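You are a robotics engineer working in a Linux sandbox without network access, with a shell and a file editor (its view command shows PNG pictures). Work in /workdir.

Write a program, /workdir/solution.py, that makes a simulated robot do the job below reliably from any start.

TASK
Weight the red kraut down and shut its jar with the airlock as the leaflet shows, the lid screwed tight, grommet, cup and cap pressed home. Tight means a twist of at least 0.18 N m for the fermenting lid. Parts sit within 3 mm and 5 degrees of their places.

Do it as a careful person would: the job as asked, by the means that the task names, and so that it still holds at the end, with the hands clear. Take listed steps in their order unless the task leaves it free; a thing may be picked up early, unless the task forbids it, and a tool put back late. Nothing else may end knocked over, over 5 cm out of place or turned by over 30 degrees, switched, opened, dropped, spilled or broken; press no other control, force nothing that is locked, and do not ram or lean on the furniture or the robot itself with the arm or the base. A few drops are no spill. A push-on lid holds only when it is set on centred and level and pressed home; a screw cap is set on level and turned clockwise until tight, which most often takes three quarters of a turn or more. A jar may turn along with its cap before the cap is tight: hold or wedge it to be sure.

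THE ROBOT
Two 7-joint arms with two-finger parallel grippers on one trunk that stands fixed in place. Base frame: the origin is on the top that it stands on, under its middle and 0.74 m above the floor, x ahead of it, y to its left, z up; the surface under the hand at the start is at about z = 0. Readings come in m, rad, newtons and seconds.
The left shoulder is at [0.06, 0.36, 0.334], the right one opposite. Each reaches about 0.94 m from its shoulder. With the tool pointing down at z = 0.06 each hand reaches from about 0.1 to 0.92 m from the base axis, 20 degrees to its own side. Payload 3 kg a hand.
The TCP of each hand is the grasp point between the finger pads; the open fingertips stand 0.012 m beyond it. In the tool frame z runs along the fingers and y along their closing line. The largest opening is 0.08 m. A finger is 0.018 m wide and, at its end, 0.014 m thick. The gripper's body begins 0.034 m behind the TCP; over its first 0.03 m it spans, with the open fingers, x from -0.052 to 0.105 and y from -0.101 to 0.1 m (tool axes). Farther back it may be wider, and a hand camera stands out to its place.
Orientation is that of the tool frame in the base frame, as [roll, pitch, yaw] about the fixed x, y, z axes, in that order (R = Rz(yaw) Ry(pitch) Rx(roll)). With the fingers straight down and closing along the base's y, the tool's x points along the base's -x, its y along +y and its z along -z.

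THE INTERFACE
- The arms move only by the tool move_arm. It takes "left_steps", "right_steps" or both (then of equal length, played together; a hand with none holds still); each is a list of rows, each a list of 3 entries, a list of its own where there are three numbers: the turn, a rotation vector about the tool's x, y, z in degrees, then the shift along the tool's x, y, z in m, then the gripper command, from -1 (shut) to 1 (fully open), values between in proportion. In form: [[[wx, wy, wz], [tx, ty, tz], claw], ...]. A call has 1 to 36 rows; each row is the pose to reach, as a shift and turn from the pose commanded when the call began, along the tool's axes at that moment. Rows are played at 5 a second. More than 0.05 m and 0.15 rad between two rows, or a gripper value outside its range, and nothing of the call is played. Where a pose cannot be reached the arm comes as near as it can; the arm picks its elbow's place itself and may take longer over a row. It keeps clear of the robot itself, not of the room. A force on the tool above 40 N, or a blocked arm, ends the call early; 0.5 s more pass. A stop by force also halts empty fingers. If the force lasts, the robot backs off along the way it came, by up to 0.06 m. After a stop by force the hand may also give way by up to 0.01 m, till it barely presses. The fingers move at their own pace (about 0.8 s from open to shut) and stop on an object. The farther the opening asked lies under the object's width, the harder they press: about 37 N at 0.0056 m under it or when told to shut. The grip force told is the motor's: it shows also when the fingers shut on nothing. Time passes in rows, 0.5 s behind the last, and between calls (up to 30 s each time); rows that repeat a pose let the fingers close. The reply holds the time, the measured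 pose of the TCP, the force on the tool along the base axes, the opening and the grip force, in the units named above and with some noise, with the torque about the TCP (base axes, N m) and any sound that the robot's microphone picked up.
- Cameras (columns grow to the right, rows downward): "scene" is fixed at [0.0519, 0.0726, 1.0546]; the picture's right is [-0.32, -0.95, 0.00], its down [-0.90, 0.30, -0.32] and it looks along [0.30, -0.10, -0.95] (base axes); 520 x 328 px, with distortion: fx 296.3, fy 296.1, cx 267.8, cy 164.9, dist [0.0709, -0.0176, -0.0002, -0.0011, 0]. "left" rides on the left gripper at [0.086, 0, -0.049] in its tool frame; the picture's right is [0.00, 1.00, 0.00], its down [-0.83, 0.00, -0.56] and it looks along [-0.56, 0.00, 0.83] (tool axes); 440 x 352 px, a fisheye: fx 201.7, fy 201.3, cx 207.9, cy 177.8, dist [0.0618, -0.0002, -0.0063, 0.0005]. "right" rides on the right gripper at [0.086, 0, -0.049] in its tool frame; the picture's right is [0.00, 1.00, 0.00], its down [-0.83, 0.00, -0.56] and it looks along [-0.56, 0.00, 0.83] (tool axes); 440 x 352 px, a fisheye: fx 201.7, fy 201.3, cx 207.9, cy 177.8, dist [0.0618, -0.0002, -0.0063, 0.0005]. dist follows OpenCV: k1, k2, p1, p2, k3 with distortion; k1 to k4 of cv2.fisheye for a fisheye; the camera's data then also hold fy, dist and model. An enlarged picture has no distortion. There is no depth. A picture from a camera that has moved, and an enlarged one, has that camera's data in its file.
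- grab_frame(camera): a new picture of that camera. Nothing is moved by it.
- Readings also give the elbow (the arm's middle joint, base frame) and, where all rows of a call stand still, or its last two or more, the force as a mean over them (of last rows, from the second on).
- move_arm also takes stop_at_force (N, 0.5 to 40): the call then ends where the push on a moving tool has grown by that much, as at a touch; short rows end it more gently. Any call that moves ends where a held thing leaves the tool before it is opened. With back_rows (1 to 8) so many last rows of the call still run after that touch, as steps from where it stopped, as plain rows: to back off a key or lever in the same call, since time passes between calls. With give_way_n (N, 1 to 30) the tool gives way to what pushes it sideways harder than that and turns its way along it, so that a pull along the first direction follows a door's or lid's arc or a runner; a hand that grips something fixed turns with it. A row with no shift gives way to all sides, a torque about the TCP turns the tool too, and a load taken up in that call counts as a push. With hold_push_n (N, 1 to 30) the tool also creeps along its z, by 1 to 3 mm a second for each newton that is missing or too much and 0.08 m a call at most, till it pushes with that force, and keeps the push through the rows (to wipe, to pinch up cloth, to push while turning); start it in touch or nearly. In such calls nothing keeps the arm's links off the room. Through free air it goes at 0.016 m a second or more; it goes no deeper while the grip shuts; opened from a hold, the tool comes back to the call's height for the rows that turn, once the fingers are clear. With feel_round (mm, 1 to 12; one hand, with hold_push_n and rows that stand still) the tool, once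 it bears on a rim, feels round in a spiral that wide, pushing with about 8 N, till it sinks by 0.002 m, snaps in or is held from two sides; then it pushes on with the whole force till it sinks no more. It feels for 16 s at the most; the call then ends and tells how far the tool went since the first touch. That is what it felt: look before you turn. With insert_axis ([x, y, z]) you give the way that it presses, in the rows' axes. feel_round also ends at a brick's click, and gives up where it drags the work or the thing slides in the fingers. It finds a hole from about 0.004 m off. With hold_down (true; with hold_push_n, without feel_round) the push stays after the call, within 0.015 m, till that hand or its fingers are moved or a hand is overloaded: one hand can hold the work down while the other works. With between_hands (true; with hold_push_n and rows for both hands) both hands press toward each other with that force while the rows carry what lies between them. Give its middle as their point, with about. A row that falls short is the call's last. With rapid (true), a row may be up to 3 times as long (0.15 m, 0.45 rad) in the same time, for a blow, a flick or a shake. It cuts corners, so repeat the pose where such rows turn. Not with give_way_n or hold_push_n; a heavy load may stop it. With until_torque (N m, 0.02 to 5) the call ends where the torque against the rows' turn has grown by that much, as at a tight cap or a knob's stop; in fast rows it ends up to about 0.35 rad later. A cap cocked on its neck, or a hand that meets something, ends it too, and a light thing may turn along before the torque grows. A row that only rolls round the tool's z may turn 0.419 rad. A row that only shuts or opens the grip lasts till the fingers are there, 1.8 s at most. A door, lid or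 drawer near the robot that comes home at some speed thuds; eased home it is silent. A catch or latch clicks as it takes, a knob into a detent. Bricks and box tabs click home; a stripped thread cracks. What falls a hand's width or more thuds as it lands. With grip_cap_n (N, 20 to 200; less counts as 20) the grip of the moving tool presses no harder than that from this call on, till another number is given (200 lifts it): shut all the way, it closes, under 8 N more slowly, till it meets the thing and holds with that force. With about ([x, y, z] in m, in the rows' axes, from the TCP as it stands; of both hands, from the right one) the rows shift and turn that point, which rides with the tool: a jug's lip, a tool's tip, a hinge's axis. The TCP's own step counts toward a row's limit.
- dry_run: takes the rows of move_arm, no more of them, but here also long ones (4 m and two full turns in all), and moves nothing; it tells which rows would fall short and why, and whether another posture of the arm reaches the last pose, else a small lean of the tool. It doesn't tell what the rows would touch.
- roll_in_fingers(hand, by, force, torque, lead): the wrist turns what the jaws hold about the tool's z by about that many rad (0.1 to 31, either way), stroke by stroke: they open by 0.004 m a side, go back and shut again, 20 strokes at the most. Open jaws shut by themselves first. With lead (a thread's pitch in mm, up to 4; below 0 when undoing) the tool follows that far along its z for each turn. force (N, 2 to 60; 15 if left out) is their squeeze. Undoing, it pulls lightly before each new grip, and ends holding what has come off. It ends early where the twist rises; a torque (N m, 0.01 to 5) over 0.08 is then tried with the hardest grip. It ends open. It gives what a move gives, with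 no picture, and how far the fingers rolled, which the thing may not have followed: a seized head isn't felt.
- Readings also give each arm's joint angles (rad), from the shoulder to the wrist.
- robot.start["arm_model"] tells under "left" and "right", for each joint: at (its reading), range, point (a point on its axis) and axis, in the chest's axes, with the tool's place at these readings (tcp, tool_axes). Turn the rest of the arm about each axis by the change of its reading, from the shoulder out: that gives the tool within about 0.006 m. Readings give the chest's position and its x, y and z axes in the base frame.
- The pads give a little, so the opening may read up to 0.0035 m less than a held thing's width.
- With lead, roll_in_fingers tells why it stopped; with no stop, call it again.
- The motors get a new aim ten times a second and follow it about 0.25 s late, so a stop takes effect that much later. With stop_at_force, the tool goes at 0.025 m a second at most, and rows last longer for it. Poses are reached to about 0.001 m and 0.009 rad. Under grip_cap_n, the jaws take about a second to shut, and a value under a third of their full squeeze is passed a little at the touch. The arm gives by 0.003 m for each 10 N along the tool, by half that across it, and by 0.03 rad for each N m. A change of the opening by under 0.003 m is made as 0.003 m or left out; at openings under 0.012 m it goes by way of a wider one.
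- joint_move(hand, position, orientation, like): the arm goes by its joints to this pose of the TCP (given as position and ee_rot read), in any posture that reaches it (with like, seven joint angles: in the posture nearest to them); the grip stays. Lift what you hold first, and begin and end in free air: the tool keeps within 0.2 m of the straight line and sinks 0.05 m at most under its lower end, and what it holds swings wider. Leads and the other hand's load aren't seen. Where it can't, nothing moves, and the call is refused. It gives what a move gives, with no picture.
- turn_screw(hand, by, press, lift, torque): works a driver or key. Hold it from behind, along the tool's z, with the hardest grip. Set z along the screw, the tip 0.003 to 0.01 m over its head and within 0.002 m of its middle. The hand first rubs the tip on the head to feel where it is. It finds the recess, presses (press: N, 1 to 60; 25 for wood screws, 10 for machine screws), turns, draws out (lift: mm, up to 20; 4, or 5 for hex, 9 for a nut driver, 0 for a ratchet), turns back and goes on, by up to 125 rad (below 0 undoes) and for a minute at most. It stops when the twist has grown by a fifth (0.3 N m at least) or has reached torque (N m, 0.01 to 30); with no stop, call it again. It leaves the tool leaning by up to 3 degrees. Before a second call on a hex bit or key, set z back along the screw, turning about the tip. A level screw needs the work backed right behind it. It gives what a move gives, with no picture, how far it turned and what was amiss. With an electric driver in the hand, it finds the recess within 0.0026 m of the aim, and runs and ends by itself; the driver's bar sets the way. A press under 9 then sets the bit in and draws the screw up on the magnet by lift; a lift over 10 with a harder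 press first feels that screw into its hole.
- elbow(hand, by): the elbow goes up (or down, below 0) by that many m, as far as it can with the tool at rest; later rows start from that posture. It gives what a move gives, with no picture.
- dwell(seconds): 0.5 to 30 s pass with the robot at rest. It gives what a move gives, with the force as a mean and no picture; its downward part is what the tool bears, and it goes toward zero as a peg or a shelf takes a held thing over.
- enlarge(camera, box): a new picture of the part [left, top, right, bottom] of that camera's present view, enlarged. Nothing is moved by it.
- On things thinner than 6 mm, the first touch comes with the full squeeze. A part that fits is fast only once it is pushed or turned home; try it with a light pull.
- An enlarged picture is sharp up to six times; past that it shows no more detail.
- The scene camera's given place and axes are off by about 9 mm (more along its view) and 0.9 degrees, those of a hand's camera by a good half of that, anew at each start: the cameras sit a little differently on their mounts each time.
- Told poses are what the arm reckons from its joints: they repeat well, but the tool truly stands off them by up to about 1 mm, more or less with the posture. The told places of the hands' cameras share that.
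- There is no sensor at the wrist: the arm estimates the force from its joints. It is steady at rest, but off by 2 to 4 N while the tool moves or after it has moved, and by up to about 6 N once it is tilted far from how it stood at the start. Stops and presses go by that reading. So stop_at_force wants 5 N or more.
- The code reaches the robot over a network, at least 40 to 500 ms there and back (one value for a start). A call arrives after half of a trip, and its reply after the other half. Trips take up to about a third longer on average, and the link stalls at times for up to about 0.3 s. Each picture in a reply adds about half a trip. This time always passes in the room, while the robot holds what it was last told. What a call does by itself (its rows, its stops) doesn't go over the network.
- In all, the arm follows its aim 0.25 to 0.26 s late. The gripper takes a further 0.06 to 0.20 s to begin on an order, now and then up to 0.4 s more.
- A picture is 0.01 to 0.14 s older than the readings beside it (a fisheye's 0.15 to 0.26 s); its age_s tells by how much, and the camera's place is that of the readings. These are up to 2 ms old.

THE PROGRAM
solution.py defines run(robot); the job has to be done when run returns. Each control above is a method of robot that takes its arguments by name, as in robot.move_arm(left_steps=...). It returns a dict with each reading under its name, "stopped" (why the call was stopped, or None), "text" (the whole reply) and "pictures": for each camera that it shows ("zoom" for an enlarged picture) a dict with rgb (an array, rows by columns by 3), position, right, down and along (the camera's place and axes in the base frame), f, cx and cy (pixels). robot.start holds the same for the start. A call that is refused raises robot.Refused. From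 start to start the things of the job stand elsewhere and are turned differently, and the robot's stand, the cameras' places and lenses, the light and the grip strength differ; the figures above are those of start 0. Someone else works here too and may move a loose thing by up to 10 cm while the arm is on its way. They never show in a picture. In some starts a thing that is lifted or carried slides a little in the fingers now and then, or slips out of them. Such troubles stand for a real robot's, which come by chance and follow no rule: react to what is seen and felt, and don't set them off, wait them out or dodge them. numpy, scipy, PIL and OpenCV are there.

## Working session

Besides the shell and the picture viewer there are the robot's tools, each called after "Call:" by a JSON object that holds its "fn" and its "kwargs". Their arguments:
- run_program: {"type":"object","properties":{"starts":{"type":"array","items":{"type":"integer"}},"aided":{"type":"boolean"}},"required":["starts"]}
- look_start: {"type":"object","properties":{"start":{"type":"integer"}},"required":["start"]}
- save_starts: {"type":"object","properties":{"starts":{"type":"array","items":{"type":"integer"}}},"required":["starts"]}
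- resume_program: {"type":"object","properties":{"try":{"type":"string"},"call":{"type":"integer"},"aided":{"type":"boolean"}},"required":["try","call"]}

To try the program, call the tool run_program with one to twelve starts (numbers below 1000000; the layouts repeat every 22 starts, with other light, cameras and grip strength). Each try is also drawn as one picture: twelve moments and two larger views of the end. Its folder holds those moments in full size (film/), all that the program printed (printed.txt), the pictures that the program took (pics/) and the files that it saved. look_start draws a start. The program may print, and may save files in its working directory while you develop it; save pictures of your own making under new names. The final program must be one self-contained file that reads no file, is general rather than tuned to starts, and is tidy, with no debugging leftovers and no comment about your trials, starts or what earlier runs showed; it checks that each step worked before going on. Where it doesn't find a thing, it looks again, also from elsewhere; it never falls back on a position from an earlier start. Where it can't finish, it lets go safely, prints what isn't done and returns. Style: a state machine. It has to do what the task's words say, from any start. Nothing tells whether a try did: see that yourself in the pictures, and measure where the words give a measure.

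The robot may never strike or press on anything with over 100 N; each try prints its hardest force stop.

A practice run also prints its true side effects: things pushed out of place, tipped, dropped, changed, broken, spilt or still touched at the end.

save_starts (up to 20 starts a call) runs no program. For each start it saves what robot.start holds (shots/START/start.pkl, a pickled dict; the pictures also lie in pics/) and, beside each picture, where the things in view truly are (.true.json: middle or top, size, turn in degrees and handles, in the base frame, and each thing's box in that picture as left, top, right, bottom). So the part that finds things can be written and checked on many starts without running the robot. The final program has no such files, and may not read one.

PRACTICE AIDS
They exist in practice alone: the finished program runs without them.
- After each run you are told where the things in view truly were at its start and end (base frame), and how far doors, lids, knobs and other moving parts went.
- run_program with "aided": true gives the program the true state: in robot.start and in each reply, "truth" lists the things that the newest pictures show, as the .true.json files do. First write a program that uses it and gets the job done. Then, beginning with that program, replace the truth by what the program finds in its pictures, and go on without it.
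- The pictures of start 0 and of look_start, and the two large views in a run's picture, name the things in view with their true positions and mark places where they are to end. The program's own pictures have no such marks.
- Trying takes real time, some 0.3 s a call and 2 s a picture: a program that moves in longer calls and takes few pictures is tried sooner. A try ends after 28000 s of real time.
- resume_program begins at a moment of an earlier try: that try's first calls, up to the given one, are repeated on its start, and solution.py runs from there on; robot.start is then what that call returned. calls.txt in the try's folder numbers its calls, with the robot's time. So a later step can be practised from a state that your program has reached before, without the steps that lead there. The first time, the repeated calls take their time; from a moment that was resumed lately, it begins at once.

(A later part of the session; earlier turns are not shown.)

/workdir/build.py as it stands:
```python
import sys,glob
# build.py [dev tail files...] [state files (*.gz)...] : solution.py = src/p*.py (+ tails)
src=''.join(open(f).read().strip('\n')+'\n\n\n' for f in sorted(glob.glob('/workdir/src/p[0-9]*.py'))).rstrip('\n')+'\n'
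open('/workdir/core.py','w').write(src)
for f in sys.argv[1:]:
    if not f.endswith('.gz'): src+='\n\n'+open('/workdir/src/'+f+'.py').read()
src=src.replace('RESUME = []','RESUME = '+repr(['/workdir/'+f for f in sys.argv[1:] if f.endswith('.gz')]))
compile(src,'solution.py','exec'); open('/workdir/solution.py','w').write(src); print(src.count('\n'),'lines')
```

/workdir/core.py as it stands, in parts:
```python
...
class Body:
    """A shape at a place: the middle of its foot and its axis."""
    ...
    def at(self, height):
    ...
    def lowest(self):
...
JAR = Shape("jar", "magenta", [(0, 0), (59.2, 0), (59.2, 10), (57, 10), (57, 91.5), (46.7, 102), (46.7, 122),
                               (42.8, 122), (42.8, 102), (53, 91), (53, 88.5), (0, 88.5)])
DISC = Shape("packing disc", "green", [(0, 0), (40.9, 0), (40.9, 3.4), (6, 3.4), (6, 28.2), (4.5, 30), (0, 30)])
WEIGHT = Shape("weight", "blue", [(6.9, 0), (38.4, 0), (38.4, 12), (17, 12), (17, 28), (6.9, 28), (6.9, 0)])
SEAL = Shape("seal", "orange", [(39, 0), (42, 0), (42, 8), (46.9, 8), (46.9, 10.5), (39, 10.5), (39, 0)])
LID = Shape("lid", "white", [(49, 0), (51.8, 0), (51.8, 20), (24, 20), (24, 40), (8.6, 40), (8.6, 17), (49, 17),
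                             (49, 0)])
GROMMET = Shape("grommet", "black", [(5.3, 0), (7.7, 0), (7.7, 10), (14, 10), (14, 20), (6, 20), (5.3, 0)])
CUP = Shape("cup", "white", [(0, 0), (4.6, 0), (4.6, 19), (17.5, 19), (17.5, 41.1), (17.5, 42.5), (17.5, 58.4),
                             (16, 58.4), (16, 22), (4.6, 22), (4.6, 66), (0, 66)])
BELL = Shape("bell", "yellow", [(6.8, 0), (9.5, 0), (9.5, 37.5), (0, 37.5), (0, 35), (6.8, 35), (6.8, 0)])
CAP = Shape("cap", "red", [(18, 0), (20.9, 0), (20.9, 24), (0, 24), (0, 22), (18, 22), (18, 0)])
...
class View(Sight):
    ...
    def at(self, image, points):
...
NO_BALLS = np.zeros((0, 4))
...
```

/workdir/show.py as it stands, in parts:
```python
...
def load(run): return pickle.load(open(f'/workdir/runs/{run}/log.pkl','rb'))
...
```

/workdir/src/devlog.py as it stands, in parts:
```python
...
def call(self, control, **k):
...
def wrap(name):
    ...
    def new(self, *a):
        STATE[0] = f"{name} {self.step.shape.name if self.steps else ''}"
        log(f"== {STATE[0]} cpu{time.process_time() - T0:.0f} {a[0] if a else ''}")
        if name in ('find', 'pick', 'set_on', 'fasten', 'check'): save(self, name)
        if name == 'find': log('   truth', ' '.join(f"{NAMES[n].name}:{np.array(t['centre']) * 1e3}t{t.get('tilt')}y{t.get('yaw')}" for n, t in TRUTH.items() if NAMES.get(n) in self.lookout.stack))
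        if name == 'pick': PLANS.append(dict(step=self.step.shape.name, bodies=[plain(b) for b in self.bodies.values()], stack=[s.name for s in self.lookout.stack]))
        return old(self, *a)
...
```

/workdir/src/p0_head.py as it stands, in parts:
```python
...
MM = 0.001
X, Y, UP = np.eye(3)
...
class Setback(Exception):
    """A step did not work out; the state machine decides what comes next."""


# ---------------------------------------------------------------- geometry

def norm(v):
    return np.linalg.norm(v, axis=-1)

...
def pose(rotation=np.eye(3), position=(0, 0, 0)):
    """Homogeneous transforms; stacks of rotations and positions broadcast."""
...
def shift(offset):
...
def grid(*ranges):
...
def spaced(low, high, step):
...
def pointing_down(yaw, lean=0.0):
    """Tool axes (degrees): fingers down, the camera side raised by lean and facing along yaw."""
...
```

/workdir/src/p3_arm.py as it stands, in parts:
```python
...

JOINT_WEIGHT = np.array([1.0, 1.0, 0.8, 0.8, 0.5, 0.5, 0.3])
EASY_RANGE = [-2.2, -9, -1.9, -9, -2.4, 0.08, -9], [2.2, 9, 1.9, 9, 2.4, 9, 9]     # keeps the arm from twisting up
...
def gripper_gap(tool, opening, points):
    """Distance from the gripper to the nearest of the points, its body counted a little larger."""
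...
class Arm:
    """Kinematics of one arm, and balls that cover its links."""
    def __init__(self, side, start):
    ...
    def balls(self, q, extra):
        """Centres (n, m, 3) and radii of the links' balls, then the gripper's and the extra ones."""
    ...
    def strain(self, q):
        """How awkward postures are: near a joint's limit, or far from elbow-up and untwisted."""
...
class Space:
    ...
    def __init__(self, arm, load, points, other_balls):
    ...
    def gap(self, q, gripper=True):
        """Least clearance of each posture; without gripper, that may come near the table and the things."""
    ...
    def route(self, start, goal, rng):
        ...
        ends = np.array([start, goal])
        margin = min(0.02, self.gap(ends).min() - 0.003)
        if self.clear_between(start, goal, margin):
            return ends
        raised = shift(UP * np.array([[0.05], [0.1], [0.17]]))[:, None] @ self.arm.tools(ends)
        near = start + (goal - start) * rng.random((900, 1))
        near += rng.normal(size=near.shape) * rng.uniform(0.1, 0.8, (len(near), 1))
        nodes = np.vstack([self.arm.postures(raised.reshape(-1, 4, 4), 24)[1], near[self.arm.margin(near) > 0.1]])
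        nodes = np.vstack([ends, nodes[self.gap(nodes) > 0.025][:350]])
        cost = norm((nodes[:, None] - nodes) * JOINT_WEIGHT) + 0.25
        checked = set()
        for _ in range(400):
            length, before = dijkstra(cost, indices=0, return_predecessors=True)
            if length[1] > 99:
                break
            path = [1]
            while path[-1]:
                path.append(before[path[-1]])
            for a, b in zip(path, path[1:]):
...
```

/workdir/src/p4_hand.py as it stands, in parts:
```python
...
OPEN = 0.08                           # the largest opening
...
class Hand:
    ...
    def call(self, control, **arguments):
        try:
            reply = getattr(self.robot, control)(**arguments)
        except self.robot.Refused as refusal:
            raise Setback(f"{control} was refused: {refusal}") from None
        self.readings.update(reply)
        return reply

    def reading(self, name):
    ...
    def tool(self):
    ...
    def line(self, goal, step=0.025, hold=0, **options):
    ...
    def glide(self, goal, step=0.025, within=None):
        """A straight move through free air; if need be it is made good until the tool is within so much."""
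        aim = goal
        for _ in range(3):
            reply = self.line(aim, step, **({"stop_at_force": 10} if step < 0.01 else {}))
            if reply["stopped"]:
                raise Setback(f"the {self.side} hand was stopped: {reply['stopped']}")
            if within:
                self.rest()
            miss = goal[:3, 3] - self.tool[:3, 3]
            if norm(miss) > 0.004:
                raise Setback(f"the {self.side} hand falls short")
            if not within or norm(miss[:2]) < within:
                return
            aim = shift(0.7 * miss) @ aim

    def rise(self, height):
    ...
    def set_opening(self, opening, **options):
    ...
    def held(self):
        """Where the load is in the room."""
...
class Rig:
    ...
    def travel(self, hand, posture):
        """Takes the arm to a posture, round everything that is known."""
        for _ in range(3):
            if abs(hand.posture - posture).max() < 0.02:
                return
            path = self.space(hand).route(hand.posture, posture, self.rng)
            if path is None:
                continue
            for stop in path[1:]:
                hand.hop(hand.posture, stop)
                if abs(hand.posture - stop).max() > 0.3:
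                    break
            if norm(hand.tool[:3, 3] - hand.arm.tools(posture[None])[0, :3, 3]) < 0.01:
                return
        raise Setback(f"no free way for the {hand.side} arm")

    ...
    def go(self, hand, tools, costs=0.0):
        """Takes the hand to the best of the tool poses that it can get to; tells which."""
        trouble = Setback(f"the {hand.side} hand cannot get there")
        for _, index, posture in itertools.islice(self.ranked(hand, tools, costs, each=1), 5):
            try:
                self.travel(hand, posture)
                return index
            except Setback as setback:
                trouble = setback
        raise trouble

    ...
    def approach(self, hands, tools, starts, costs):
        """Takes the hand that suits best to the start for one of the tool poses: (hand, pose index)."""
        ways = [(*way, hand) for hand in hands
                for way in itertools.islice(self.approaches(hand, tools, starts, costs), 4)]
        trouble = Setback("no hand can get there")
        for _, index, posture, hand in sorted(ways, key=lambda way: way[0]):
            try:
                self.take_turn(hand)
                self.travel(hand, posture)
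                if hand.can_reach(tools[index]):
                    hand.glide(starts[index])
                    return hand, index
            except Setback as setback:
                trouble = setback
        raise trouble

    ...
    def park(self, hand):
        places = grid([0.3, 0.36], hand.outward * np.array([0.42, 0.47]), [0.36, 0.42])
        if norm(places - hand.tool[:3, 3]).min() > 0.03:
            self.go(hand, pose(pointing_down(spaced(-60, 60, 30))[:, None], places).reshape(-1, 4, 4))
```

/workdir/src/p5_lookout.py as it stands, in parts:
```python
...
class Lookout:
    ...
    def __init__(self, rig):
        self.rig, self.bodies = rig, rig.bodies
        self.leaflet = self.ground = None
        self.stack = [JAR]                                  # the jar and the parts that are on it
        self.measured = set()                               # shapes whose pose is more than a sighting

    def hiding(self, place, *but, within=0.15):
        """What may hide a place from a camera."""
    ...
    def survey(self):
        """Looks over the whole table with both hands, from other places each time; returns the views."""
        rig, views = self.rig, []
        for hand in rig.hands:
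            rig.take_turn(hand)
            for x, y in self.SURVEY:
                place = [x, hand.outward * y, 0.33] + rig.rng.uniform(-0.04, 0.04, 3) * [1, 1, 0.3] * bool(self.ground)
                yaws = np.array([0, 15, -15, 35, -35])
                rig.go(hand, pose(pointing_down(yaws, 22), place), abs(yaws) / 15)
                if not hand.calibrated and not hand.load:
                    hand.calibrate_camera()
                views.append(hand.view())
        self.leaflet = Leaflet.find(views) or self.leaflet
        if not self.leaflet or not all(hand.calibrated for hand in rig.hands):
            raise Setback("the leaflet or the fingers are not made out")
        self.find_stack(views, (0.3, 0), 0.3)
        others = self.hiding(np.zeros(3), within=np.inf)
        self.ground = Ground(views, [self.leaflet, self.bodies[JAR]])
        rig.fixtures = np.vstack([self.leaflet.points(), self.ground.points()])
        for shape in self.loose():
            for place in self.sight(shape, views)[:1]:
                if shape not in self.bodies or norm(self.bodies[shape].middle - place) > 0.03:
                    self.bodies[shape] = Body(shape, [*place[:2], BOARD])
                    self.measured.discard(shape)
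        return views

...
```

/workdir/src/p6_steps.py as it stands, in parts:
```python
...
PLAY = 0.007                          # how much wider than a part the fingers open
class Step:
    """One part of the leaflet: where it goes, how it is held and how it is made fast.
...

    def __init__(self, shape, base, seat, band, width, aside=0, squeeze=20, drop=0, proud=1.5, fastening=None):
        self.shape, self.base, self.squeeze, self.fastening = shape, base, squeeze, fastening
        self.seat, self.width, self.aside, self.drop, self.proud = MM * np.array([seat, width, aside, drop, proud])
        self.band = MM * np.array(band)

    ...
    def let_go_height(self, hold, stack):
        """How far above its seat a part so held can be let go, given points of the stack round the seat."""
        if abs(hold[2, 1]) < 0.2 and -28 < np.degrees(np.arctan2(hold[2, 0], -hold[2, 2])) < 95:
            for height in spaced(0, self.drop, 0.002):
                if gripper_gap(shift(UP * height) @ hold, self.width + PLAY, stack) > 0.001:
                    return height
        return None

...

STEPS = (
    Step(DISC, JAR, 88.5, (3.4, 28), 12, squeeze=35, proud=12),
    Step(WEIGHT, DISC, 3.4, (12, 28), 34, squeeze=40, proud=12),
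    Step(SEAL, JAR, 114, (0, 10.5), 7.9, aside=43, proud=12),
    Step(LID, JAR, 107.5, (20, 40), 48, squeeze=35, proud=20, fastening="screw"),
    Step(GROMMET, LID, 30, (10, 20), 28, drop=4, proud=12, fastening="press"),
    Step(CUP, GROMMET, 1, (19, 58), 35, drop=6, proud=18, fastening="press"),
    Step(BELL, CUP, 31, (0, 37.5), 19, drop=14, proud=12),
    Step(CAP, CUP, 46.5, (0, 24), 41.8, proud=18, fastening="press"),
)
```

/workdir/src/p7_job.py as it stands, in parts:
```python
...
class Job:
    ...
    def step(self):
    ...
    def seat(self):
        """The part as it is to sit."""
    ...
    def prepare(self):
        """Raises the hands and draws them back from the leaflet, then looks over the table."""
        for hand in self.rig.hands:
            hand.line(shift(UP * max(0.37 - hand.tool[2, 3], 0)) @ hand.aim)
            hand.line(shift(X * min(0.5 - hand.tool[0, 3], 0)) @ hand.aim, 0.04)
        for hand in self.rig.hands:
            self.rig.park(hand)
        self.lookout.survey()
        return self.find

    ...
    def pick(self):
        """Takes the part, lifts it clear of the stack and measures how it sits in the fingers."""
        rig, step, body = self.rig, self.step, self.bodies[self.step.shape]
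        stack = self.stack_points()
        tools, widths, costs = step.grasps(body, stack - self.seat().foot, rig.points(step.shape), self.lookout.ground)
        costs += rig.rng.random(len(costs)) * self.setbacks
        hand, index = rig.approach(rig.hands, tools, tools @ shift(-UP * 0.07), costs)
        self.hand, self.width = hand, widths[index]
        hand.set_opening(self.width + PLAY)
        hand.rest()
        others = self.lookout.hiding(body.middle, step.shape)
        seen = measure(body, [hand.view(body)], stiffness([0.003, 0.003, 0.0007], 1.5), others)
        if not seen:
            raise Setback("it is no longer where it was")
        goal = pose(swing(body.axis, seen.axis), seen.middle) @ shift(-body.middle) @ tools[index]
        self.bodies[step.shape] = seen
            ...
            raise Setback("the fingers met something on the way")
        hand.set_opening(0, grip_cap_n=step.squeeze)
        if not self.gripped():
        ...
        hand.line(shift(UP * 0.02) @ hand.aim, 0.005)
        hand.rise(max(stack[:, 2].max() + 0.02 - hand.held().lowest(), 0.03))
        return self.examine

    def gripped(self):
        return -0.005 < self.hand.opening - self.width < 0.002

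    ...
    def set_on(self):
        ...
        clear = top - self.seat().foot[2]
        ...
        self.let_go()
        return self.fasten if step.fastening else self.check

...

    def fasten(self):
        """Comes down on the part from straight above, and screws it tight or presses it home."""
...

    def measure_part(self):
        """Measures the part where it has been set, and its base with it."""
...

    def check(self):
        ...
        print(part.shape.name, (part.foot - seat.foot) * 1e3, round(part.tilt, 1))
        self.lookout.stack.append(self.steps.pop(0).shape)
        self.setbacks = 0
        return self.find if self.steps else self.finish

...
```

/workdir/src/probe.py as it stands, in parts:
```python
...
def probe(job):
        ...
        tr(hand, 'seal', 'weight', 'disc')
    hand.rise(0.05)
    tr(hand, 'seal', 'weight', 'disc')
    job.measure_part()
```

```bash
cd /workdir && python3 - <<'E'
p='src/p0_head.py'; s=open(p).read()
s=s.replace('''comes next."""

''','''comes next."""


class NoWay(Setback):
    """An arm cannot get somewhere by one way; another way may do."""

''',1)
open(p,'w').write(s)

p='src/p4_hand.py'; s=open(p).read()
s=s.replace('''            raise Setback(f"{control} was refused: {refusal}") from None
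        self.readings.update(reply)
        return reply
''','''            raise NoWay(f"{control} was refused: {refusal}") from None
        self.readings.update(reply)
        if self.load and "left the tool" in (reply.get("stopped") or ""):
            self.aim = self.tool
            raise Setback("it slipped out of the fingers")
        return reply
''')
s=s.replace('raise Setback(f"the {self.side} hand falls short")','raise NoWay(f"the {self.side} hand falls short")')
s=s.replace('raise Setback(f"no free way','raise NoWay(f"no free way')
s=s.replace('trouble = Setback(','trouble = NoWay(').replace("except Setback as setback:\n                trouble = setback","except NoWay as no_way:\n                trouble = no_way")
s=s.replace('''                    hand.glide(starts[index])
''','''                    if norm(hand.aim - starts[index]).max() > 0.002:
                        hand.glide(starts[index])
''')
s=s.replace("places = grid([0.3, 0.36], hand.outward * np.array([0.42, 0.47]), [0.36, 0.42])","places = grid([0.22, 0.28], [hand.outward * 0.48], [0.58])")
s=s.replace("pointing_down(spaced(-60, 60, 30))[:, None]","pointing_down(spaced(-60, 60, 30), 30)[:, None]")
open(p,'w').write(s)

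p='src/p5_lookout.py'; s=open(p).read()
s=s.replace('trouble = Setback(','trouble = NoWay(').replace("except Setback as setback:\n                trouble = setback","except NoWay as no_way:\n                trouble = no_way")
s=s.replace('''        others = self.hiding(np.zeros(3), within=np.inf)
        self.ground''','''        self.ground''')
open(p,'w').write(s)

p='src/p6_steps.py'; s=open(p).read()
s=s.replace('''    def __init__(self, shape, base, seat, band, width, aside=0, squeeze=20, drop=0, proud=1.5, fastening=None):
        self.shape, self.base, self.squeeze, self.fastening = shape, base, squeeze, fastening
        self.seat, self.width, self.aside, self.drop, self.proud = MM * np.array([seat, width, aside, drop, proud])
''','''    def __init__(self, shape, base, seat, band, width, aside=0, squeeze=20, squash=0, drop=0, proud=3, press=None):
        self.shape, self.base, self.squeeze, self.press = shape, base, squeeze, press
        self.seat, self.width, self.aside, self.squash, self.drop, self.proud = MM * np.array(
            [seat, width, aside, squash, drop, proud])
''')
s=s.replace('''                if gripper_gap(shift(UP * height) @ hold, self.width + PLAY, stack) > 0.001:
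''','''                if min(gripper_gap(shift(UP * height) @ hold, self.width + play, stack) for play in (0, PLAY)) > 0.001:
''')
s=s[:s.index("STEPS = (")]+'''STEPS = (
    Step(DISC, JAR, 88.5, (3.4, 28), 12, squeeze=35),
    Step(WEIGHT, DISC, 3.4, (12, 28), 34, squeeze=40),
    Step(SEAL, JAR, 114, (0, 10.5), 7.9, aside=43, drop=8, press=(80, 10.5, 16)),
    Step(LID, JAR, 107.5, (20, 40), 48, squeeze=35, proud=20),
    Step(GROMMET, LID, 30, (10, 20), 28, squash=3.5, drop=4, proud=12, press=(12, 20, 30)),
    Step(CUP, GROMMET, 1, (19, 58), 35, drop=6, proud=18, press=(20, 58.4, 30)),
    Step(BELL, CUP, 31, (0, 37.5), 19, drop=14, proud=12),
    Step(CAP, CUP, 46.5, (0, 24), 41.8, proud=18, press=(16, 24, 30)),
)
'''
open(p,'w').write(s)

p='src/p7_job.py'; s=open(p).read()
s=s.replace("hand.set_opening(0, grip_cap_n=step.squeeze)","hand.set_opening(self.width - step.squash if step.squash else 0, grip_cap_n=step.squeeze)")
s=s.replace('''        hand.rise(max(stack[:, 2].max() + 0.02 - hand.held().lowest(), 0.03))
''','''        hand.rise(0.05)
''')
s=s.replace("return -0.005 < self.hand.opening - self.width < 0.002","return -0.4 * self.width < self.hand.opening - self.width < 0.002 and self.hand.reading('gripper_force') > 2")
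s=s.replace("return self.fasten if step.fastening else self.check","return self.screw if step.shape is LID else self.press if step.press else self.check")
old=s[s.index("    def fasten(self)"):s.index("    def measure_part")]
new='''    def come_down_on(self, height, opening):
        """Brings the hand straight above the part that was set; returns the pose with the fingertips at a height on it."""
        part = self.measure_part()
        tools = pose(pointing_down(np.arange(0, 360, 15)), part.at(height) + UP * FINGERTIP)
        self.hand, index = self.rig.approach([self.rig.busy], tools, shift(UP * 0.04) @ tools, np.zeros(len(tools)))
        self.hand.set_opening(opening)
        return tools[index]

    def press(self):
        """Presses the part home with the fingertips."""
        opening, top, force = self.step.press
        goal, hand = self.come_down_on(top * MM, opening * MM), self.hand
        hand.glide(shift(UP * 0.008) @ goal, within=0.0007)
        hand.line(shift(-UP * 0.008) @ goal, 0.002, stop_at_force=6)
        for push in (8, 14, 20, 25, 30):
            hand.line(hand.aim, hold=8, hold_push_n=min(push, force))
            print('  press', push, round((hand.tool[2, 3] - FINGERTIP - self.seat().at(top * MM)[2]) * 1e3, 1), end=';')
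        hand.rise(0.04)
        hand.set_opening(OPEN)
        return self.check

    def screw(self):
        """Screws the lid tight by its knob."""
        goal, hand = self.come_down_on(0.024, self.step.width + PLAY), self.hand
        hand.glide(shift(UP * 0.022) @ goal, within=0.0007)
        hand.glide(goal, 0.005)
        hand.call("roll_in_fingers", hand=hand.side, by=12, force=25, torque=0.25, lead=3)
        hand.aim = hand.tool
        hand.set_opening(self.step.width + PLAY)
        hand.rise(0.04)
        hand.set_opening(OPEN)
        return self.check

'''
s=s.replace(old,new)
s=s.replace('''        self.lookout.stack.append(self.steps.pop(0).shape)
''','''        self.bodies[part.shape] = Body(part.shape, [*part.foot[:2], part.foot[2]])
        self.lookout.stack.append(self.steps.pop(0).shape)
''')
s=s.replace('''        for hand in self.rig.hands:
            if hand.load and not''','''        for hand in [self.rig.busy]:
            if hand.load and not''')
open(p,'w').write(s)
p='src/p3_arm.py'; s=open(p).read()
s=s.replace("JOINT_WEIGHT =","FINGERTIP = 0.012                     # how far the fingertips stand beyond the TCP\nJOINT_WEIGHT =",1)
s=s.replace('''        nodes = np.vstack([ends, nodes[self.gap(nodes) > 0.025][:350]])
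''','''        nodes = nodes[self.arm.tools(nodes)[:, 2, 2] < max(self.arm.tools(ends)[:, 2, 2].max() + 0.15, -0.7)]
        nodes = np.vstack([ends, nodes[self.gap(nodes) > 0.025][:350]])
''')
s=s.replace("* JOINT_WEIGHT) + 0.25\n        checked","* JOINT_WEIGHT) + 0.25 + 0.1 * self.arm.strain(nodes)\n        checked")
open(p,'w').write(s)
p='src/devlog.py'; s=open(p).read()
s=s.replace("('find', 'pick', 'set_on', 'fasten', 'check')","('find', 'pick', 'set_on', 'press', 'screw', 'check')")
open(p,'w').write(s)
E
python3 build.py devlog
```

```text
1772 lines
```

Call:
{"fn": "run_program", "kwargs": {"starts": [1,2,4,18], "aided": true}}

```text
start 1: the program ran to its end; ended at 68 s after 60 calls; force stops 0; side effects: none; picture: runs/018_start1/film.png
truly, at the start (base frame, m): kraut jar middle [0.272, -0.041, 0.061], turned 98.0 degrees; packing disc middle [0.177, 0.197, 0.025], turned 3.0 degrees; pickling weight middle [0.278, 0.356, 0.021], turned 136.0 degrees; jar seal middle [0.376, 0.135, 0.015], turned 152.0 degrees; airlock bell middle [0.283, -0.312, 0.029], turned 122.0 degrees; fermenting lid middle [0.235, -0.216, 0.03], turned -89.0 degrees; rubber grommet middle [0.328, -0.31, 0.02], turned -25.0 degrees; airlock cup middle [0.434, -0.257, 0.028], turned -57.0 degrees; airlock cap middle [0.427, -0.324, 0.023], turned 166.0 degrees; kraut jar leaflet middle [0.582, 0.037, 0.133], turned -87.0 degrees; kraut jar parts board middle [0.311, -0.245, 0.015], turned -89.0 degrees; blue t-shirt middle [0.285, -0.566, 0.028], its own corners (two of the hem, then the upper outer ends) [[0.222, -0.548, 0.002], [0.251, -0.635, 0.002], [0.281, -0.662, 0.001], [0.241, -0.484, 0.001]], the middle of its top edge [0.385, -0.587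, 0.002], 20% lying open
truly, at the end (base frame, m): kraut jar middle [0.272, -0.041, 0.061], turned 98.0 degrees; packing disc middle [0.177, 0.197, 0.025], turned 3.0 degrees; pickling weight middle [0.278, 0.356, 0.021], turned 136.0 degrees; jar seal middle [0.376, 0.135, 0.015], turned 152.0 degrees; airlock bell middle [0.283, -0.312, 0.029], turned 122.0 degrees; fermenting lid middle [0.235, -0.216, 0.03], turned -89.0 degrees; rubber grommet middle [0.328, -0.31, 0.02], turned -25.0 degrees; airlock cup middle [0.434, -0.257, 0.028], turned -57.0 degrees; airlock cap middle [0.427, -0.324, 0.023], turned 166.0 degrees; kraut jar parts board middle [0.311, -0.245, 0.015], turned -89.0 degrees; blue t-shirt middle [0.285, -0.566, 0.028], its own corners (two of the hem, then the upper outer ends) [[0.222, -0.548, 0.002], [0.251, -0.635, 0.002], [0.281, -0.662, 0.001], [0.241, -0.484, 0.001]], the middle of its top edge [0.385, -0.587, 0.002], 20% lying open
packing disc: the left arm was stopped: stopped (left hand): the arm was blocked; the commanded pose is now the measured one
packing disc: the left arm was stopped: stopped (left hand): the arm was blocked (hand on something outside); the commanded pose is now the measured one
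packing disc: the left arm was stopped: stopped (left hand): the arm was blocked; the commanded pose is now the measured one
packing disc: the left arm was stopped: stopped (left hand): the arm was blocked; the commanded pose is now the measured one
packing disc: the left arm was stopped: stopped (left hand): the arm was blocked (hand on something outside); the commanded pose is now the measured one
packing disc: the left arm was stopped: stopped (left hand): the arm was blocked; the commanded pose is now the measured one
packing disc: the left arm was stopped: stopped (left hand): the arm was blocked; the commanded pose is now the measured one
packing disc: the left arm was stopped: stopped (left hand): the arm was blocked; the commanded pose is now the measured one
packing disc: the left arm was stopped: stopped (left hand): the arm was blocked; the commanded pose is now the measured one
packing disc: the left arm was stopped: stopped (left hand): the arm was blocked; the commanded pose is now the measured one
Not done: packing disc, weight, seal, lid, grommet, cup, bell, cap

start 2: the program ran to its end; ended at 68 s after 60 calls; force stops 1, the hardest at 99 N; side effects: none; picture: runs/018_start2/film.png
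truly, at the start (base frame, m): kraut jar middle [0.204, -0.007, 0.061], turned 174.0 degrees; packing disc middle [0.218, 0.322, 0.025], turned 67.0 degrees; pickling weight middle [0.347, 0.315, 0.024], turned 78.0 degrees; jar seal middle [0.309, 0.186, 0.015], turned 65.0 degrees; airlock bell middle [0.311, -0.355, 0.019], turned 94.0 degrees; fermenting lid middle [0.24, -0.2, 0.03], turned -90.0 degrees; rubber grommet middle [0.432, -0.11, 0.01], turned 85.0 degrees; airlock cup middle [0.334, -0.3, 0.028], turned 104.0 degrees; airlock cap middle [0.369, -0.141, 0.023], turned -9.0 degrees; kraut jar leaflet middle [0.59, 0.001, 0.133], turned -90.0 degrees; kraut jar parts board middle [0.301, 0.228, 0.005], turned -93.0 degrees; kraut jar parts board middle [0.315, -0.23, 0.015], turned -90.0 degrees
truly, at the end (base frame, m): kraut jar middle [0.204, -0.007, 0.061], turned 174.0 degrees; packing disc middle [0.218, 0.322, 0.025], turned 67.0 degrees; pickling weight middle [0.347, 0.315, 0.024], turned 78.0 degrees; jar seal middle [0.309, 0.186, 0.015], turned 65.0 degrees; airlock bell middle [0.311, -0.355, 0.019], turned 94.0 degrees; fermenting lid middle [0.24, -0.2, 0.03], turned -90.0 degrees; rubber grommet middle [0.432, -0.11, 0.01], turned 85.0 degrees; airlock cup middle [0.334, -0.3, 0.028], turned 104.0 degrees; airlock cap middle [0.369, -0.141, 0.023], turned -9.0 degrees; kraut jar parts board middle [0.315, -0.23, 0.015], turned -90.0 degrees
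packing disc: the left arm was stopped: stopped (left hand): the force on the tool passed its limit at 99 N (the readings are from after the stop); the commanded pose is now the measured one
packing disc: the left arm was stopped: stopped (left hand): the arm was blocked (hand on something outside); the commanded pose is now the measured one
packing disc: the left arm was stopped: stopped (left hand): the arm was blocked (hand on something outside); the commanded pose is now the measured one
packing disc: the left arm was stopped: stopped (left hand): the arm was blocked (hand on something outside); the commanded pose is now the measured one
packing disc: the left arm was stopped: stopped (left hand): the arm was blocked (hand on something outside); the commanded pose is now the measured one
packing disc: the left arm was stopped: stopped (left hand): the arm was blocked (hand on something outside); the commanded pose is now the measured one
packing disc: the left arm was stopped: stopped (left hand): the arm was blocked (hand on something outside); the commanded pose is now the measured one
packing disc: the left arm was stopped: stopped (left hand): the arm was blocked (hand on something outside); the commanded pose is now the measured one
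packing disc: the left arm was stopped: stopped (left hand): the arm was blocked (hand on something outside); the commanded pose is now the measured one
packing disc: the left arm was stopped: stopped (left hand): the arm was blocked (hand on something outside); the commanded pose is now the measured one
Not done: packing disc, weight, seal, lid, grommet, cup, bell, cap

start 4: the program ran to its end; ended at 56 s after 60 calls; force stops 1, the hardest at 82 N; side effects: none; picture: runs/018_start4/film.png
truly, at the start (base frame, m): kraut jar middle [0.269, -0.009, 0.061], turned -91.0 degrees; packing disc middle [0.152, 0.237, 0.022], turned 100.0 degrees; pickling weight middle [0.284, 0.318, 0.024], turned -6.0 degrees; jar seal middle [0.397, 0.141, 0.015], turned 113.0 degrees; airlock bell middle [0.32, -0.165, 0.029], turned -31.0 degrees; fermenting lid middle [0.236, -0.204, 0.03], turned -89.0 degrees; rubber grommet middle [0.423, -0.201, 0.02], turned 150.0 degrees; airlock cup middle [0.409, -0.262, 0.028], turned 135.0 degrees; airlock cap middle [0.343, -0.31, 0.023], turned -86.0 degrees; kraut jar leaflet middle [0.577, 0.064, 0.133], turned -92.0 degrees; kraut jar parts board middle [0.315, 0.23, 0.005], turned -90.0 degrees
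truly, at the end (base frame, m): kraut jar middle [0.269, -0.009, 0.061], turned -91.0 degrees; packing disc middle [0.152, 0.237, 0.022], turned 100.0 degrees; pickling weight middle [0.284, 0.318, 0.024], turned -6.0 degrees; jar seal middle [0.397, 0.141, 0.015], turned 113.0 degrees; airlock bell middle [0.32, -0.165, 0.029], turned -31.0 degrees; fermenting lid middle [0.236, -0.204, 0.03], turned -89.0 degrees; rubber grommet middle [0.423, -0.201, 0.02], turned 150.0 degrees; airlock cup middle [0.409, -0.262, 0.028], turned 135.0 degrees; airlock cap middle [0.343, -0.31, 0.023], turned -86.0 degrees; kraut jar parts board middle [0.311, -0.233, 0.015], turned -89.0 degrees; blue t-shirt middle [0.285, -0.566, 0.028], its own corners (two of the hem, then the upper outer ends) [[0.222, -0.548, 0.002], [0.251, -0.635, 0.002], [0.281, -0.662, 0.001], [0.241, -0.484, 0.001]], the middle of its top edge [0.385, -0.587, 0.002], 20% lying open
packing disc: the left arm was stopped: stopped (left hand): the force on the tool passed its limit at 82 N (the readings are from after the stop); the commanded pose is now the measured one
packing disc: the left arm was stopped: stopped (left hand): the arm was blocked (hand on something outside); the commanded pose is now the measured one
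packing disc: the left arm was stopped: stopped (left hand): the arm was blocked (hand on something outside); the commanded pose is now the measured one
packing disc: the left arm was stopped: stopped (left hand): the arm was blocked (hand on something outside); the commanded pose is now the measured one
packing disc: the left arm was stopped: stopped (left hand): the arm was blocked (hand on something outside); the commanded pose is now the measured one
packing disc: the left arm was stopped: stopped (left hand): the arm was blocked (hand on something outside); the commanded pose is now the measured one
packing disc: the left arm was stopped: stopped (left hand): the arm was blocked (hand on something outside); the commanded pose is now the measured one
packing disc: the left arm was stopped: stopped (left hand): the arm was blocked (hand on something outside); the commanded pose is now the measured one
packing disc: the left arm was stopped: stopped (left hand): the arm was blocked (hand on something outside); the commanded pose is now the measured one
packing disc: the left arm was stopped: stopped (left hand): the arm was blocked (hand on something outside); the commanded pose is now the measured one
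Not done: packing disc, weight, seal, lid, grommet, cup, bell, cap

start 18: the program ran to its end; ended at 80 s after 79 calls; force stops 0; side effects: none; picture: runs/018_start18/film.png
truly, at the start (base frame, m): kraut jar middle [0.279, 0.009, 0.061], turned -114.0 degrees; packing disc middle [0.243, 0.167, 0.025], turned -153.0 degrees; pickling weight middle [0.334, 0.309, 0.024], turned -58.0 degrees; jar seal middle [0.38, 0.194, 0.015], turned -86.0 degrees; airlock bell middle [0.405, -0.231, 0.029], turned 176.0 degrees; fermenting lid middle [0.253, -0.194, 0.03], turned 156.0 degrees; rubber grommet middle [0.263, -0.298, 0.02], turned -169.0 degrees; airlock cup middle [0.38, -0.148, 0.028], turned -171.0 degrees; airlock cap middle [0.447, -0.299, 0.023], turned -49.0 degrees; kraut jar leaflet middle [0.579, 0.055, 0.133], turned -89.0 degrees; kraut jar parts board middle [0.298, 0.228, 0.005], turned -86.0 degrees
truly, at the end (base frame, m): kraut jar middle [0.279, 0.009, 0.061], turned -114.0 degrees; packing disc middle [0.243, 0.167, 0.025], turned -153.0 degrees; pickling weight middle [0.334, 0.309, 0.024], turned -58.0 degrees; jar seal middle [0.38, 0.194, 0.015], turned -86.0 degrees; airlock bell middle [0.405, -0.231, 0.029], turned 176.0 degrees; fermenting lid middle [0.253, -0.194, 0.03], turned 156.0 degrees; rubber grommet middle [0.263, -0.298, 0.02], turned -169.0 degrees; airlock cup middle [0.38, -0.148, 0.028], turned -171.0 degrees; airlock cap middle [0.447, -0.299, 0.023], turned -49.0 degrees
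packing disc: the left arm was stopped: stopped (left hand): the arm was blocked (hand on something outside); the commanded pose is now the measured one
packing disc: the right arm was stopped: stopped (right hand): the arm was blocked; the commanded pose is now the measured one
packing disc: the right arm was stopped: stopped (right hand): the arm was blocked; the commanded pose is now the measured one
packing disc: the right arm was stopped: stopped (right hand): the arm was blocked (hand on something outside); the commanded pose is now the measured one
packing disc: the right arm was stopped: stopped (right hand): the arm was blocked (hand on something outside); the commanded pose is now the measured one
packing disc: the right arm was stopped: stopped (right hand): the arm was blocked (hand on something outside); the commanded pose is now the measured one
packing disc: the right arm was stopped: stopped (right hand): the arm was blocked; the commanded pose is now the measured one
packing disc: the right arm was stopped: stopped (right hand): the arm was blocked (hand on something outside); the commanded pose is now the measured one
packing disc: the right arm was stopped: stopped (right hand): the arm was blocked (hand on something outside); the commanded pose is now the measured one
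packing disc: the left arm was stopped: stopped (left hand): the arm was blocked; the commanded pose is now the measured one
Not done: packing disc, weight, seal, lid, grommet, cup, bell, cap
```

```bash
cd /workdir && for s in 1 2 4 18; do grep -h "stopped" runs/018_start$s/log.txt | grep join | head -4 | cut -c1-190; done; ls runs/018_start18/film; python3 - <<'E'
import sys; sys.path.insert(0,'/workdir')
from show import *
np.set_printoptions(precision=3,suppress=True,linewidth=200)
st=pickle.load(open('shots/0/start.pkl','rb'))
for s in (1,2,4,18):
    L=load(f'018_start{s}')
    for side,q0,q1,q in L['hops'][:14]:
        if q is not None and abs(q-q1).max()>0.1:
            a=Arm(side,st); c,r=a.balls(q[None],NO_BALLS); top=c[0,:,2]+r; i=np.argsort(-top)[:3]
            print(s,side,a.tools(q[None])[0,:3,3],[(int(k),c[0,k].round(2).tolist(),round(float(top[k]),3)) for k in i])
E
```

```text
  #6 t8 l join position=[0.28, 0.48, 0.58] -> [325.4 341.3 531.6] F[-1.9 -0.3 -1.5] Tz-0.21 w79.9 g0 dq 0.33 q[ 0.2 -0.6  0.1  2.1 -0.3  2.1 -0.2] the left wrist leant on something, up to 18
  #12 t14 l join position=[0.28, 0.48, 0.58] -> [324.7 342.8 532.4] F[-1.8 -0.2 -1.8] Tz-0.11 w79.9 g0 dq 0.57 q[ 0.2 -0.6  0.1  2.1 -0.3  2.1 -0.2] the left wrist leant on something, up to 
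  #18 t21 l join position=[0.28, 0.48, 0.58] -> [324.  345.  532.6] F[-1.6 -0.1 -1.3] Tz-0.26 w79.9 g0 dq 0.56 q[ 0.2 -0.6  0.1  2.1 -0.3  2.1 -0.2] the left wrist leant on something, up to 
  #24 t28 l join position=[0.28, 0.48, 0.58] -> [323.3 347.5 533. ] F[-1.  -0.9 -1.8] Tz-0.33 w79.9 g0 dq 0.55 q[ 0.2 -0.6  0.1  2.1 -0.3  2.1 -0.2] the left wrist leant on something, up to 
  #6 t9 l join position=[0.28, 0.48, 0.58] -> [297.1 428.8 532.4] F[ 0.2 -0.4  0. ] Tz-0.16 w79.9 g0 dq 0.20 q[ 0.1 -0.6 -0.1  2.1 -0.3  2.2 -0.3] the left wrist leant on something, up to 79
  #12 t15 l join position=[0.28, 0.48, 0.58] -> [296.6 428.5 532.7] F[-0.1 -0.7  0.3] Tz-0.13 w79.9 g0 dq 0.17 q[ 0.1 -0.6 -0.1  2.1 -0.3  2.2 -0.3] the left wrist leant on something, up to 
  #18 t22 l join position=[0.28, 0.48, 0.58] -> [295.3 428.3 533.7] F[-0.8 -1.1  0. ] Tz-0.20 w79.9 g0 dq 0.17 q[ 0.1 -0.6 -0.1  2.1 -0.3  2.2 -0.3] the left wrist leant on something, up to 
  #24 t28 l join position=[0.28, 0.48, 0.58] -> [293.8 428.1 534.2] F[-1.  -1.2  0.5] Tz-0.17 w79.9 g0 dq 0.17 q[ 0.1 -0.6 -0.1  2.1 -0.3  2.2 -0.3] the left wrist leant on something, up to 
  #6 t8 l join position=[0.28, 0.48, 0.58] -> [297.3 429.7 532.7] F[-0.8  1.5 -1.6] Tz0.34 w80.0 g0 dq 0.20 q[ 0.1 -0.6 -0.1  2.1 -0.3  2.2 -0.3] the left wrist leant on something, up to 52 
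  #12 t13 l join position=[0.28, 0.48, 0.58] -> [296.7 429.1 532.7] F[-0.9  1.7 -1.6] Tz0.35 w80.0 g0 dq 0.17 q[ 0.1 -0.6 -0.1  2.1 -0.3  2.2 -0.3] the left wrist leant on something, up to 3
  #18 t18 l join position=[0.28, 0.48, 0.58] -> [295.3 428.3 533.3] F[-1.3  1.9 -1.4] Tz0.22 w80.0 g0 dq 0.17 q[ 0.1 -0.6 -0.1  2.1 -0.3  2.2 -0.3] the left wrist leant on something, up to 4
  #24 t24 l join position=[0.28, 0.48, 0.58] -> [293.9 428.4 534.4] F[-1.6  2.4 -1.1] Tz0.31 w80.0 g0 dq 0.17 q[ 0.1 -0.6 -0.1  2.1 -0.3  2.2 -0.3] the left wrist leant on something, up to 3
  #6 t9 l join position=[0.28, 0.48, 0.58] -> [288.5 429.8 523.2] F[ 0.6  1.6 -0.7] Tz0.33 w80.0 g0 dq 0.22 q[ 0.1 -0.6 -0.1  2.1 -0.3  2.2 -0.3] the left wrist leant on something, up to 174
  #14 t19 r join position=[0.28, -0.48, 0.58] -> [ 347.5 -547.9  498. ] F[0.9 0.5 0.9] Tz-0.16 w80.0 g0 dq 0.49 q[-0.2 -0.5 -0.2  2.1 -0.2  1.8 -0.3] the right wrist leant on something, up t
  #20 t25 r join position=[0.28, -0.48, 0.58] -> [ 325.2 -529.4  519.6] F[-0.6  0.3 -0.4] Tz-0.08 w80.0 g0 dq 0.35 q[-0.2 -0.5 -0.2  2.1 -0.2  1.9 -0.3] the right wrist leant on something, u
  #26 t30 r join position=[0.28, -0.48, 0.58] -> [ 319.4 -527.4  522.2] F[-0.7  0.3  0.3] Tz-0.13 w80.0 g0 dq 0.31 q[-0.2 -0.5 -0.2  2.1 -0.2  2.  -0.3] the right wrist leant on something, u
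00_0s.png
01_7s.png
02_19s.png
03_24s.png
04_29s.png
05_40s.png
06_45s.png
07_56s.png
08_61s.png
09_67s.png
10_78s.png
11_80s.png
1 left [0.325 0.341 0.531] [(14, [0.34, 0.33, 0.77], 0.826), (13, [0.27, 0.36, 0.77], 0.813), (12, [0.19, 0.37, 0.76], 0.805)]
1 left [0.325 0.343 0.533] [(14, [0.34, 0.33, 0.77], 0.827), (13, [0.27, 0.36, 0.77], 0.814), (12, [0.19, 0.37, 0.76], 0.806)]
1 left [0.324 0.346 0.533] [(14, [0.34, 0.34, 0.77], 0.827), (13, [0.27, 0.37, 0.77], 0.814), (12, [0.19, 0.37, 0.76], 0.806)]
1 left [0.323 0.348 0.533] [(14, [0.34, 0.34, 0.77], 0.827), (13, [0.27, 0.37, 0.77], 0.814), (12, [0.19, 0.37, 0.76], 0.805)]
1 left [0.322 0.35  0.534] [(14, [0.34, 0.34, 0.77], 0.828), (13, [0.27, 0.37, 0.77], 0.815), (12, [0.19, 0.37, 0.76], 0.806)]
1 left [0.321 0.353 0.534] [(14, [0.34, 0.34, 0.77], 0.828), (13, [0.27, 0.37, 0.77], 0.815), (12, [0.19, 0.37, 0.76], 0.806)]
1 left [0.32  0.357 0.535] [(14, [0.34, 0.35, 0.77], 0.829), (13, [0.27, 0.37, 0.77], 0.816), (12, [0.19, 0.38, 0.76], 0.807)]
1 left [0.319 0.359 0.535] [(14, [0.34, 0.35, 0.77], 0.829), (13, [0.27, 0.37, 0.77], 0.816), (12, [0.19, 0.38, 0.76], 0.807)]
1 left [0.318 0.361 0.536] [(14, [0.34, 0.35, 0.77], 0.83), (13, [0.27, 0.37, 0.77], 0.817), (12, [0.19, 0.38, 0.76], 0.808)]
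1 left [0.317 0.365 0.536] [(14, [0.34, 0.35, 0.77], 0.83), (13, [0.27, 0.38, 0.77], 0.816), (12, [0.19, 0.38, 0.76], 0.807)]
2 left [0.297 0.429 0.533] [(14, [0.33, 0.45, 0.77], 0.824), (13, [0.26, 0.46, 0.76], 0.809), (15, [0.33, 0.38, 0.75], 0.807)]
2 left [0.296 0.428 0.533] [(14, [0.33, 0.45, 0.77], 0.824), (13, [0.26, 0.46, 0.76], 0.809), (15, [0.33, 0.38, 0.75], 0.807)]
2 left [0.295 0.428 0.534] [(14, [0.33, 0.45, 0.77], 0.824), (13, [0.26, 0.46, 0.76], 0.809), (15, [0.33, 0.38, 0.75], 0.807)]
2 left [0.294 0.428 0.534] [(14, [0.33, 0.45, 0.77], 0.825), (13, [0.26, 0.46, 0.76], 0.809), (15, [0.33, 0.38, 0.75], 0.808)]
2 left [0.292 0.428 0.535] [(14, [0.33, 0.45, 0.77], 0.826), (13, [0.26, 0.46, 0.76], 0.81), (15, [0.33, 0.38, 0.75], 0.808)]
2 left [0.292 0.427 0.535] [(14, [0.33, 0.45, 0.77], 0.825), (13, [0.26, 0.46, 0.76], 0.81), (15, [0.33, 0.38, 0.75], 0.808)]
2 left [0.291 0.428 0.536] [(14, [0.33, 0.45, 0.77], 0.826), (13, [0.26, 0.46, 0.77], 0.81), (15, [0.33, 0.38, 0.75], 0.809)]
2 left [0.29  0.427 0.536] [(14, [0.33, 0.45, 0.77], 0.826), (13, [0.26, 0.46, 0.77], 0.81), (15, [0.33, 0.38, 0.75], 0.809)]
2 left [0.289 0.427 0.536] [(14, [0.33, 0.45, 0.77], 0.826), (13, [0.26, 0.46, 0.77], 0.81), (15, [0.33, 0.38, 0.75], 0.809)]
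2 left [0.288 0.426 0.537] [(14, [0.33, 0.45, 0.77], 0.827), (13, [0.26, 0.46, 0.77], 0.811), (15, [0.33, 0.38, 0.75], 0.81)]
4 left [0.297 0.429 0.533] [(14, [0.33, 0.45, 0.77], 0.824), (13, [0.26, 0.46, 0.76], 0.809), (15, [0.33, 0.38, 0.75], 0.806)]
4 left [0.297 0.429 0.533] [(14, [0.33, 0.45, 0.77], 0.824), (13, [0.26, 0.46, 0.76], 0.809), (15, [0.33, 0.38, 0.75], 0.806)]
4 left [0.295 0.428 0.533] [(14, [0.33, 0.45, 0.77], 0.824), (13, [0.26, 0.46, 0.76], 0.808), (15, [0.33, 0.38, 0.75], 0.806)]
4 left [0.294 0.428 0.534] [(14, [0.33, 0.45, 0.77], 0.825), (13, [0.26, 0.46, 0.76], 0.809), (15, [0.33, 0.38, 0.75], 0.807)]
4 left [0.293 0.428 0.535] [(14, [0.33, 0.45, 0.77], 0.825), (13, [0.26, 0.46, 0.76], 0.81), (15, [0.33, 0.38, 0.75], 0.808)]
4 left [0.292 0.428 0.535] [(14, [0.33, 0.45, 0.77], 0.825), (13, [0.26, 0.46, 0.76], 0.81), (15, [0.33, 0.38, 0.75], 0.808)]
4 left [0.291 0.428 0.536] [(14, [0.33, 0.45, 0.77], 0.826), (13, [0.26, 0.46, 0.77], 0.81), (15, [0.33, 0.38, 0.75], 0.809)]
4 left [0.289 0.427 0.537] [(14, [0.33, 0.45, 0.77], 0.826), (13, [0.26, 0.46, 0.77], 0.811), (15, [0.33, 0.38, 0.75], 0.809)]
4 left [0.288 0.427 0.537] [(14, [0.33, 0.45, 0.77], 0.827), (13, [0.26, 0.46, 0.77], 0.811), (15, [0.33, 0.38, 0.75], 0.81)]
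4 left [0.287 0.427 0.537] [(14, [0.33, 0.45, 0.77], 0.827), (13, [0.26, 0.46, 0.77], 0.811), (15, [0.33, 0.38, 0.75], 0.81)]
18 left [0.287 0.431 0.523] [(14, [0.32, 0.45, 0.76], 0.814), (13, [0.25, 0.46, 0.76], 0.8), (15, [0.32, 0.38, 0.74], 0.797)]
18 right [ 0.348 -0.547  0.498] [(10, [0.04, -0.39, 0.73], 0.79), (11, [0.12, -0.42, 0.72], 0.784), (27, [0.41, -0.55, 0.73], 0.783)]
18 right [ 0.326 -0.529  0.52 ] [(15, [0.32, -0.5, 0.74], 0.801), (27, [0.4, -0.53, 0.75], 0.8), (10, [0.03, -0.39, 0.73], 0.794)]
18 right [ 0.319 -0.527  0.522] [(15, [0.31, -0.5, 0.75], 0.803), (27, [0.4, -0.53, 0.75], 0.8), (14, [0.34, -0.43, 0.74], 0.795)]
18 right [ 0.313 -0.525  0.526] [(15, [0.31, -0.5, 0.75], 0.807), (27, [0.4, -0.53, 0.75], 0.802), (14, [0.34, -0.43, 0.74], 0.798)]
18 right [ 0.299 -0.522  0.518] [(15, [0.31, -0.5, 0.74], 0.8), (10, [0.02, -0.38, 0.73], 0.792), (27, [0.39, -0.53, 0.74], 0.792)]
18 right [ 0.292 -0.509  0.538] [(15, [0.31, -0.48, 0.76], 0.819), (14, [0.33, -0.41, 0.75], 0.809), (27, [0.4, -0.52, 0.76], 0.808)]
18 right [ 0.276 -0.505  0.539] [(15, [0.3, -0.48, 0.76], 0.819), (14, [0.32, -0.41, 0.75], 0.809), (27, [0.39, -0.51, 0.76], 0.806)]
```

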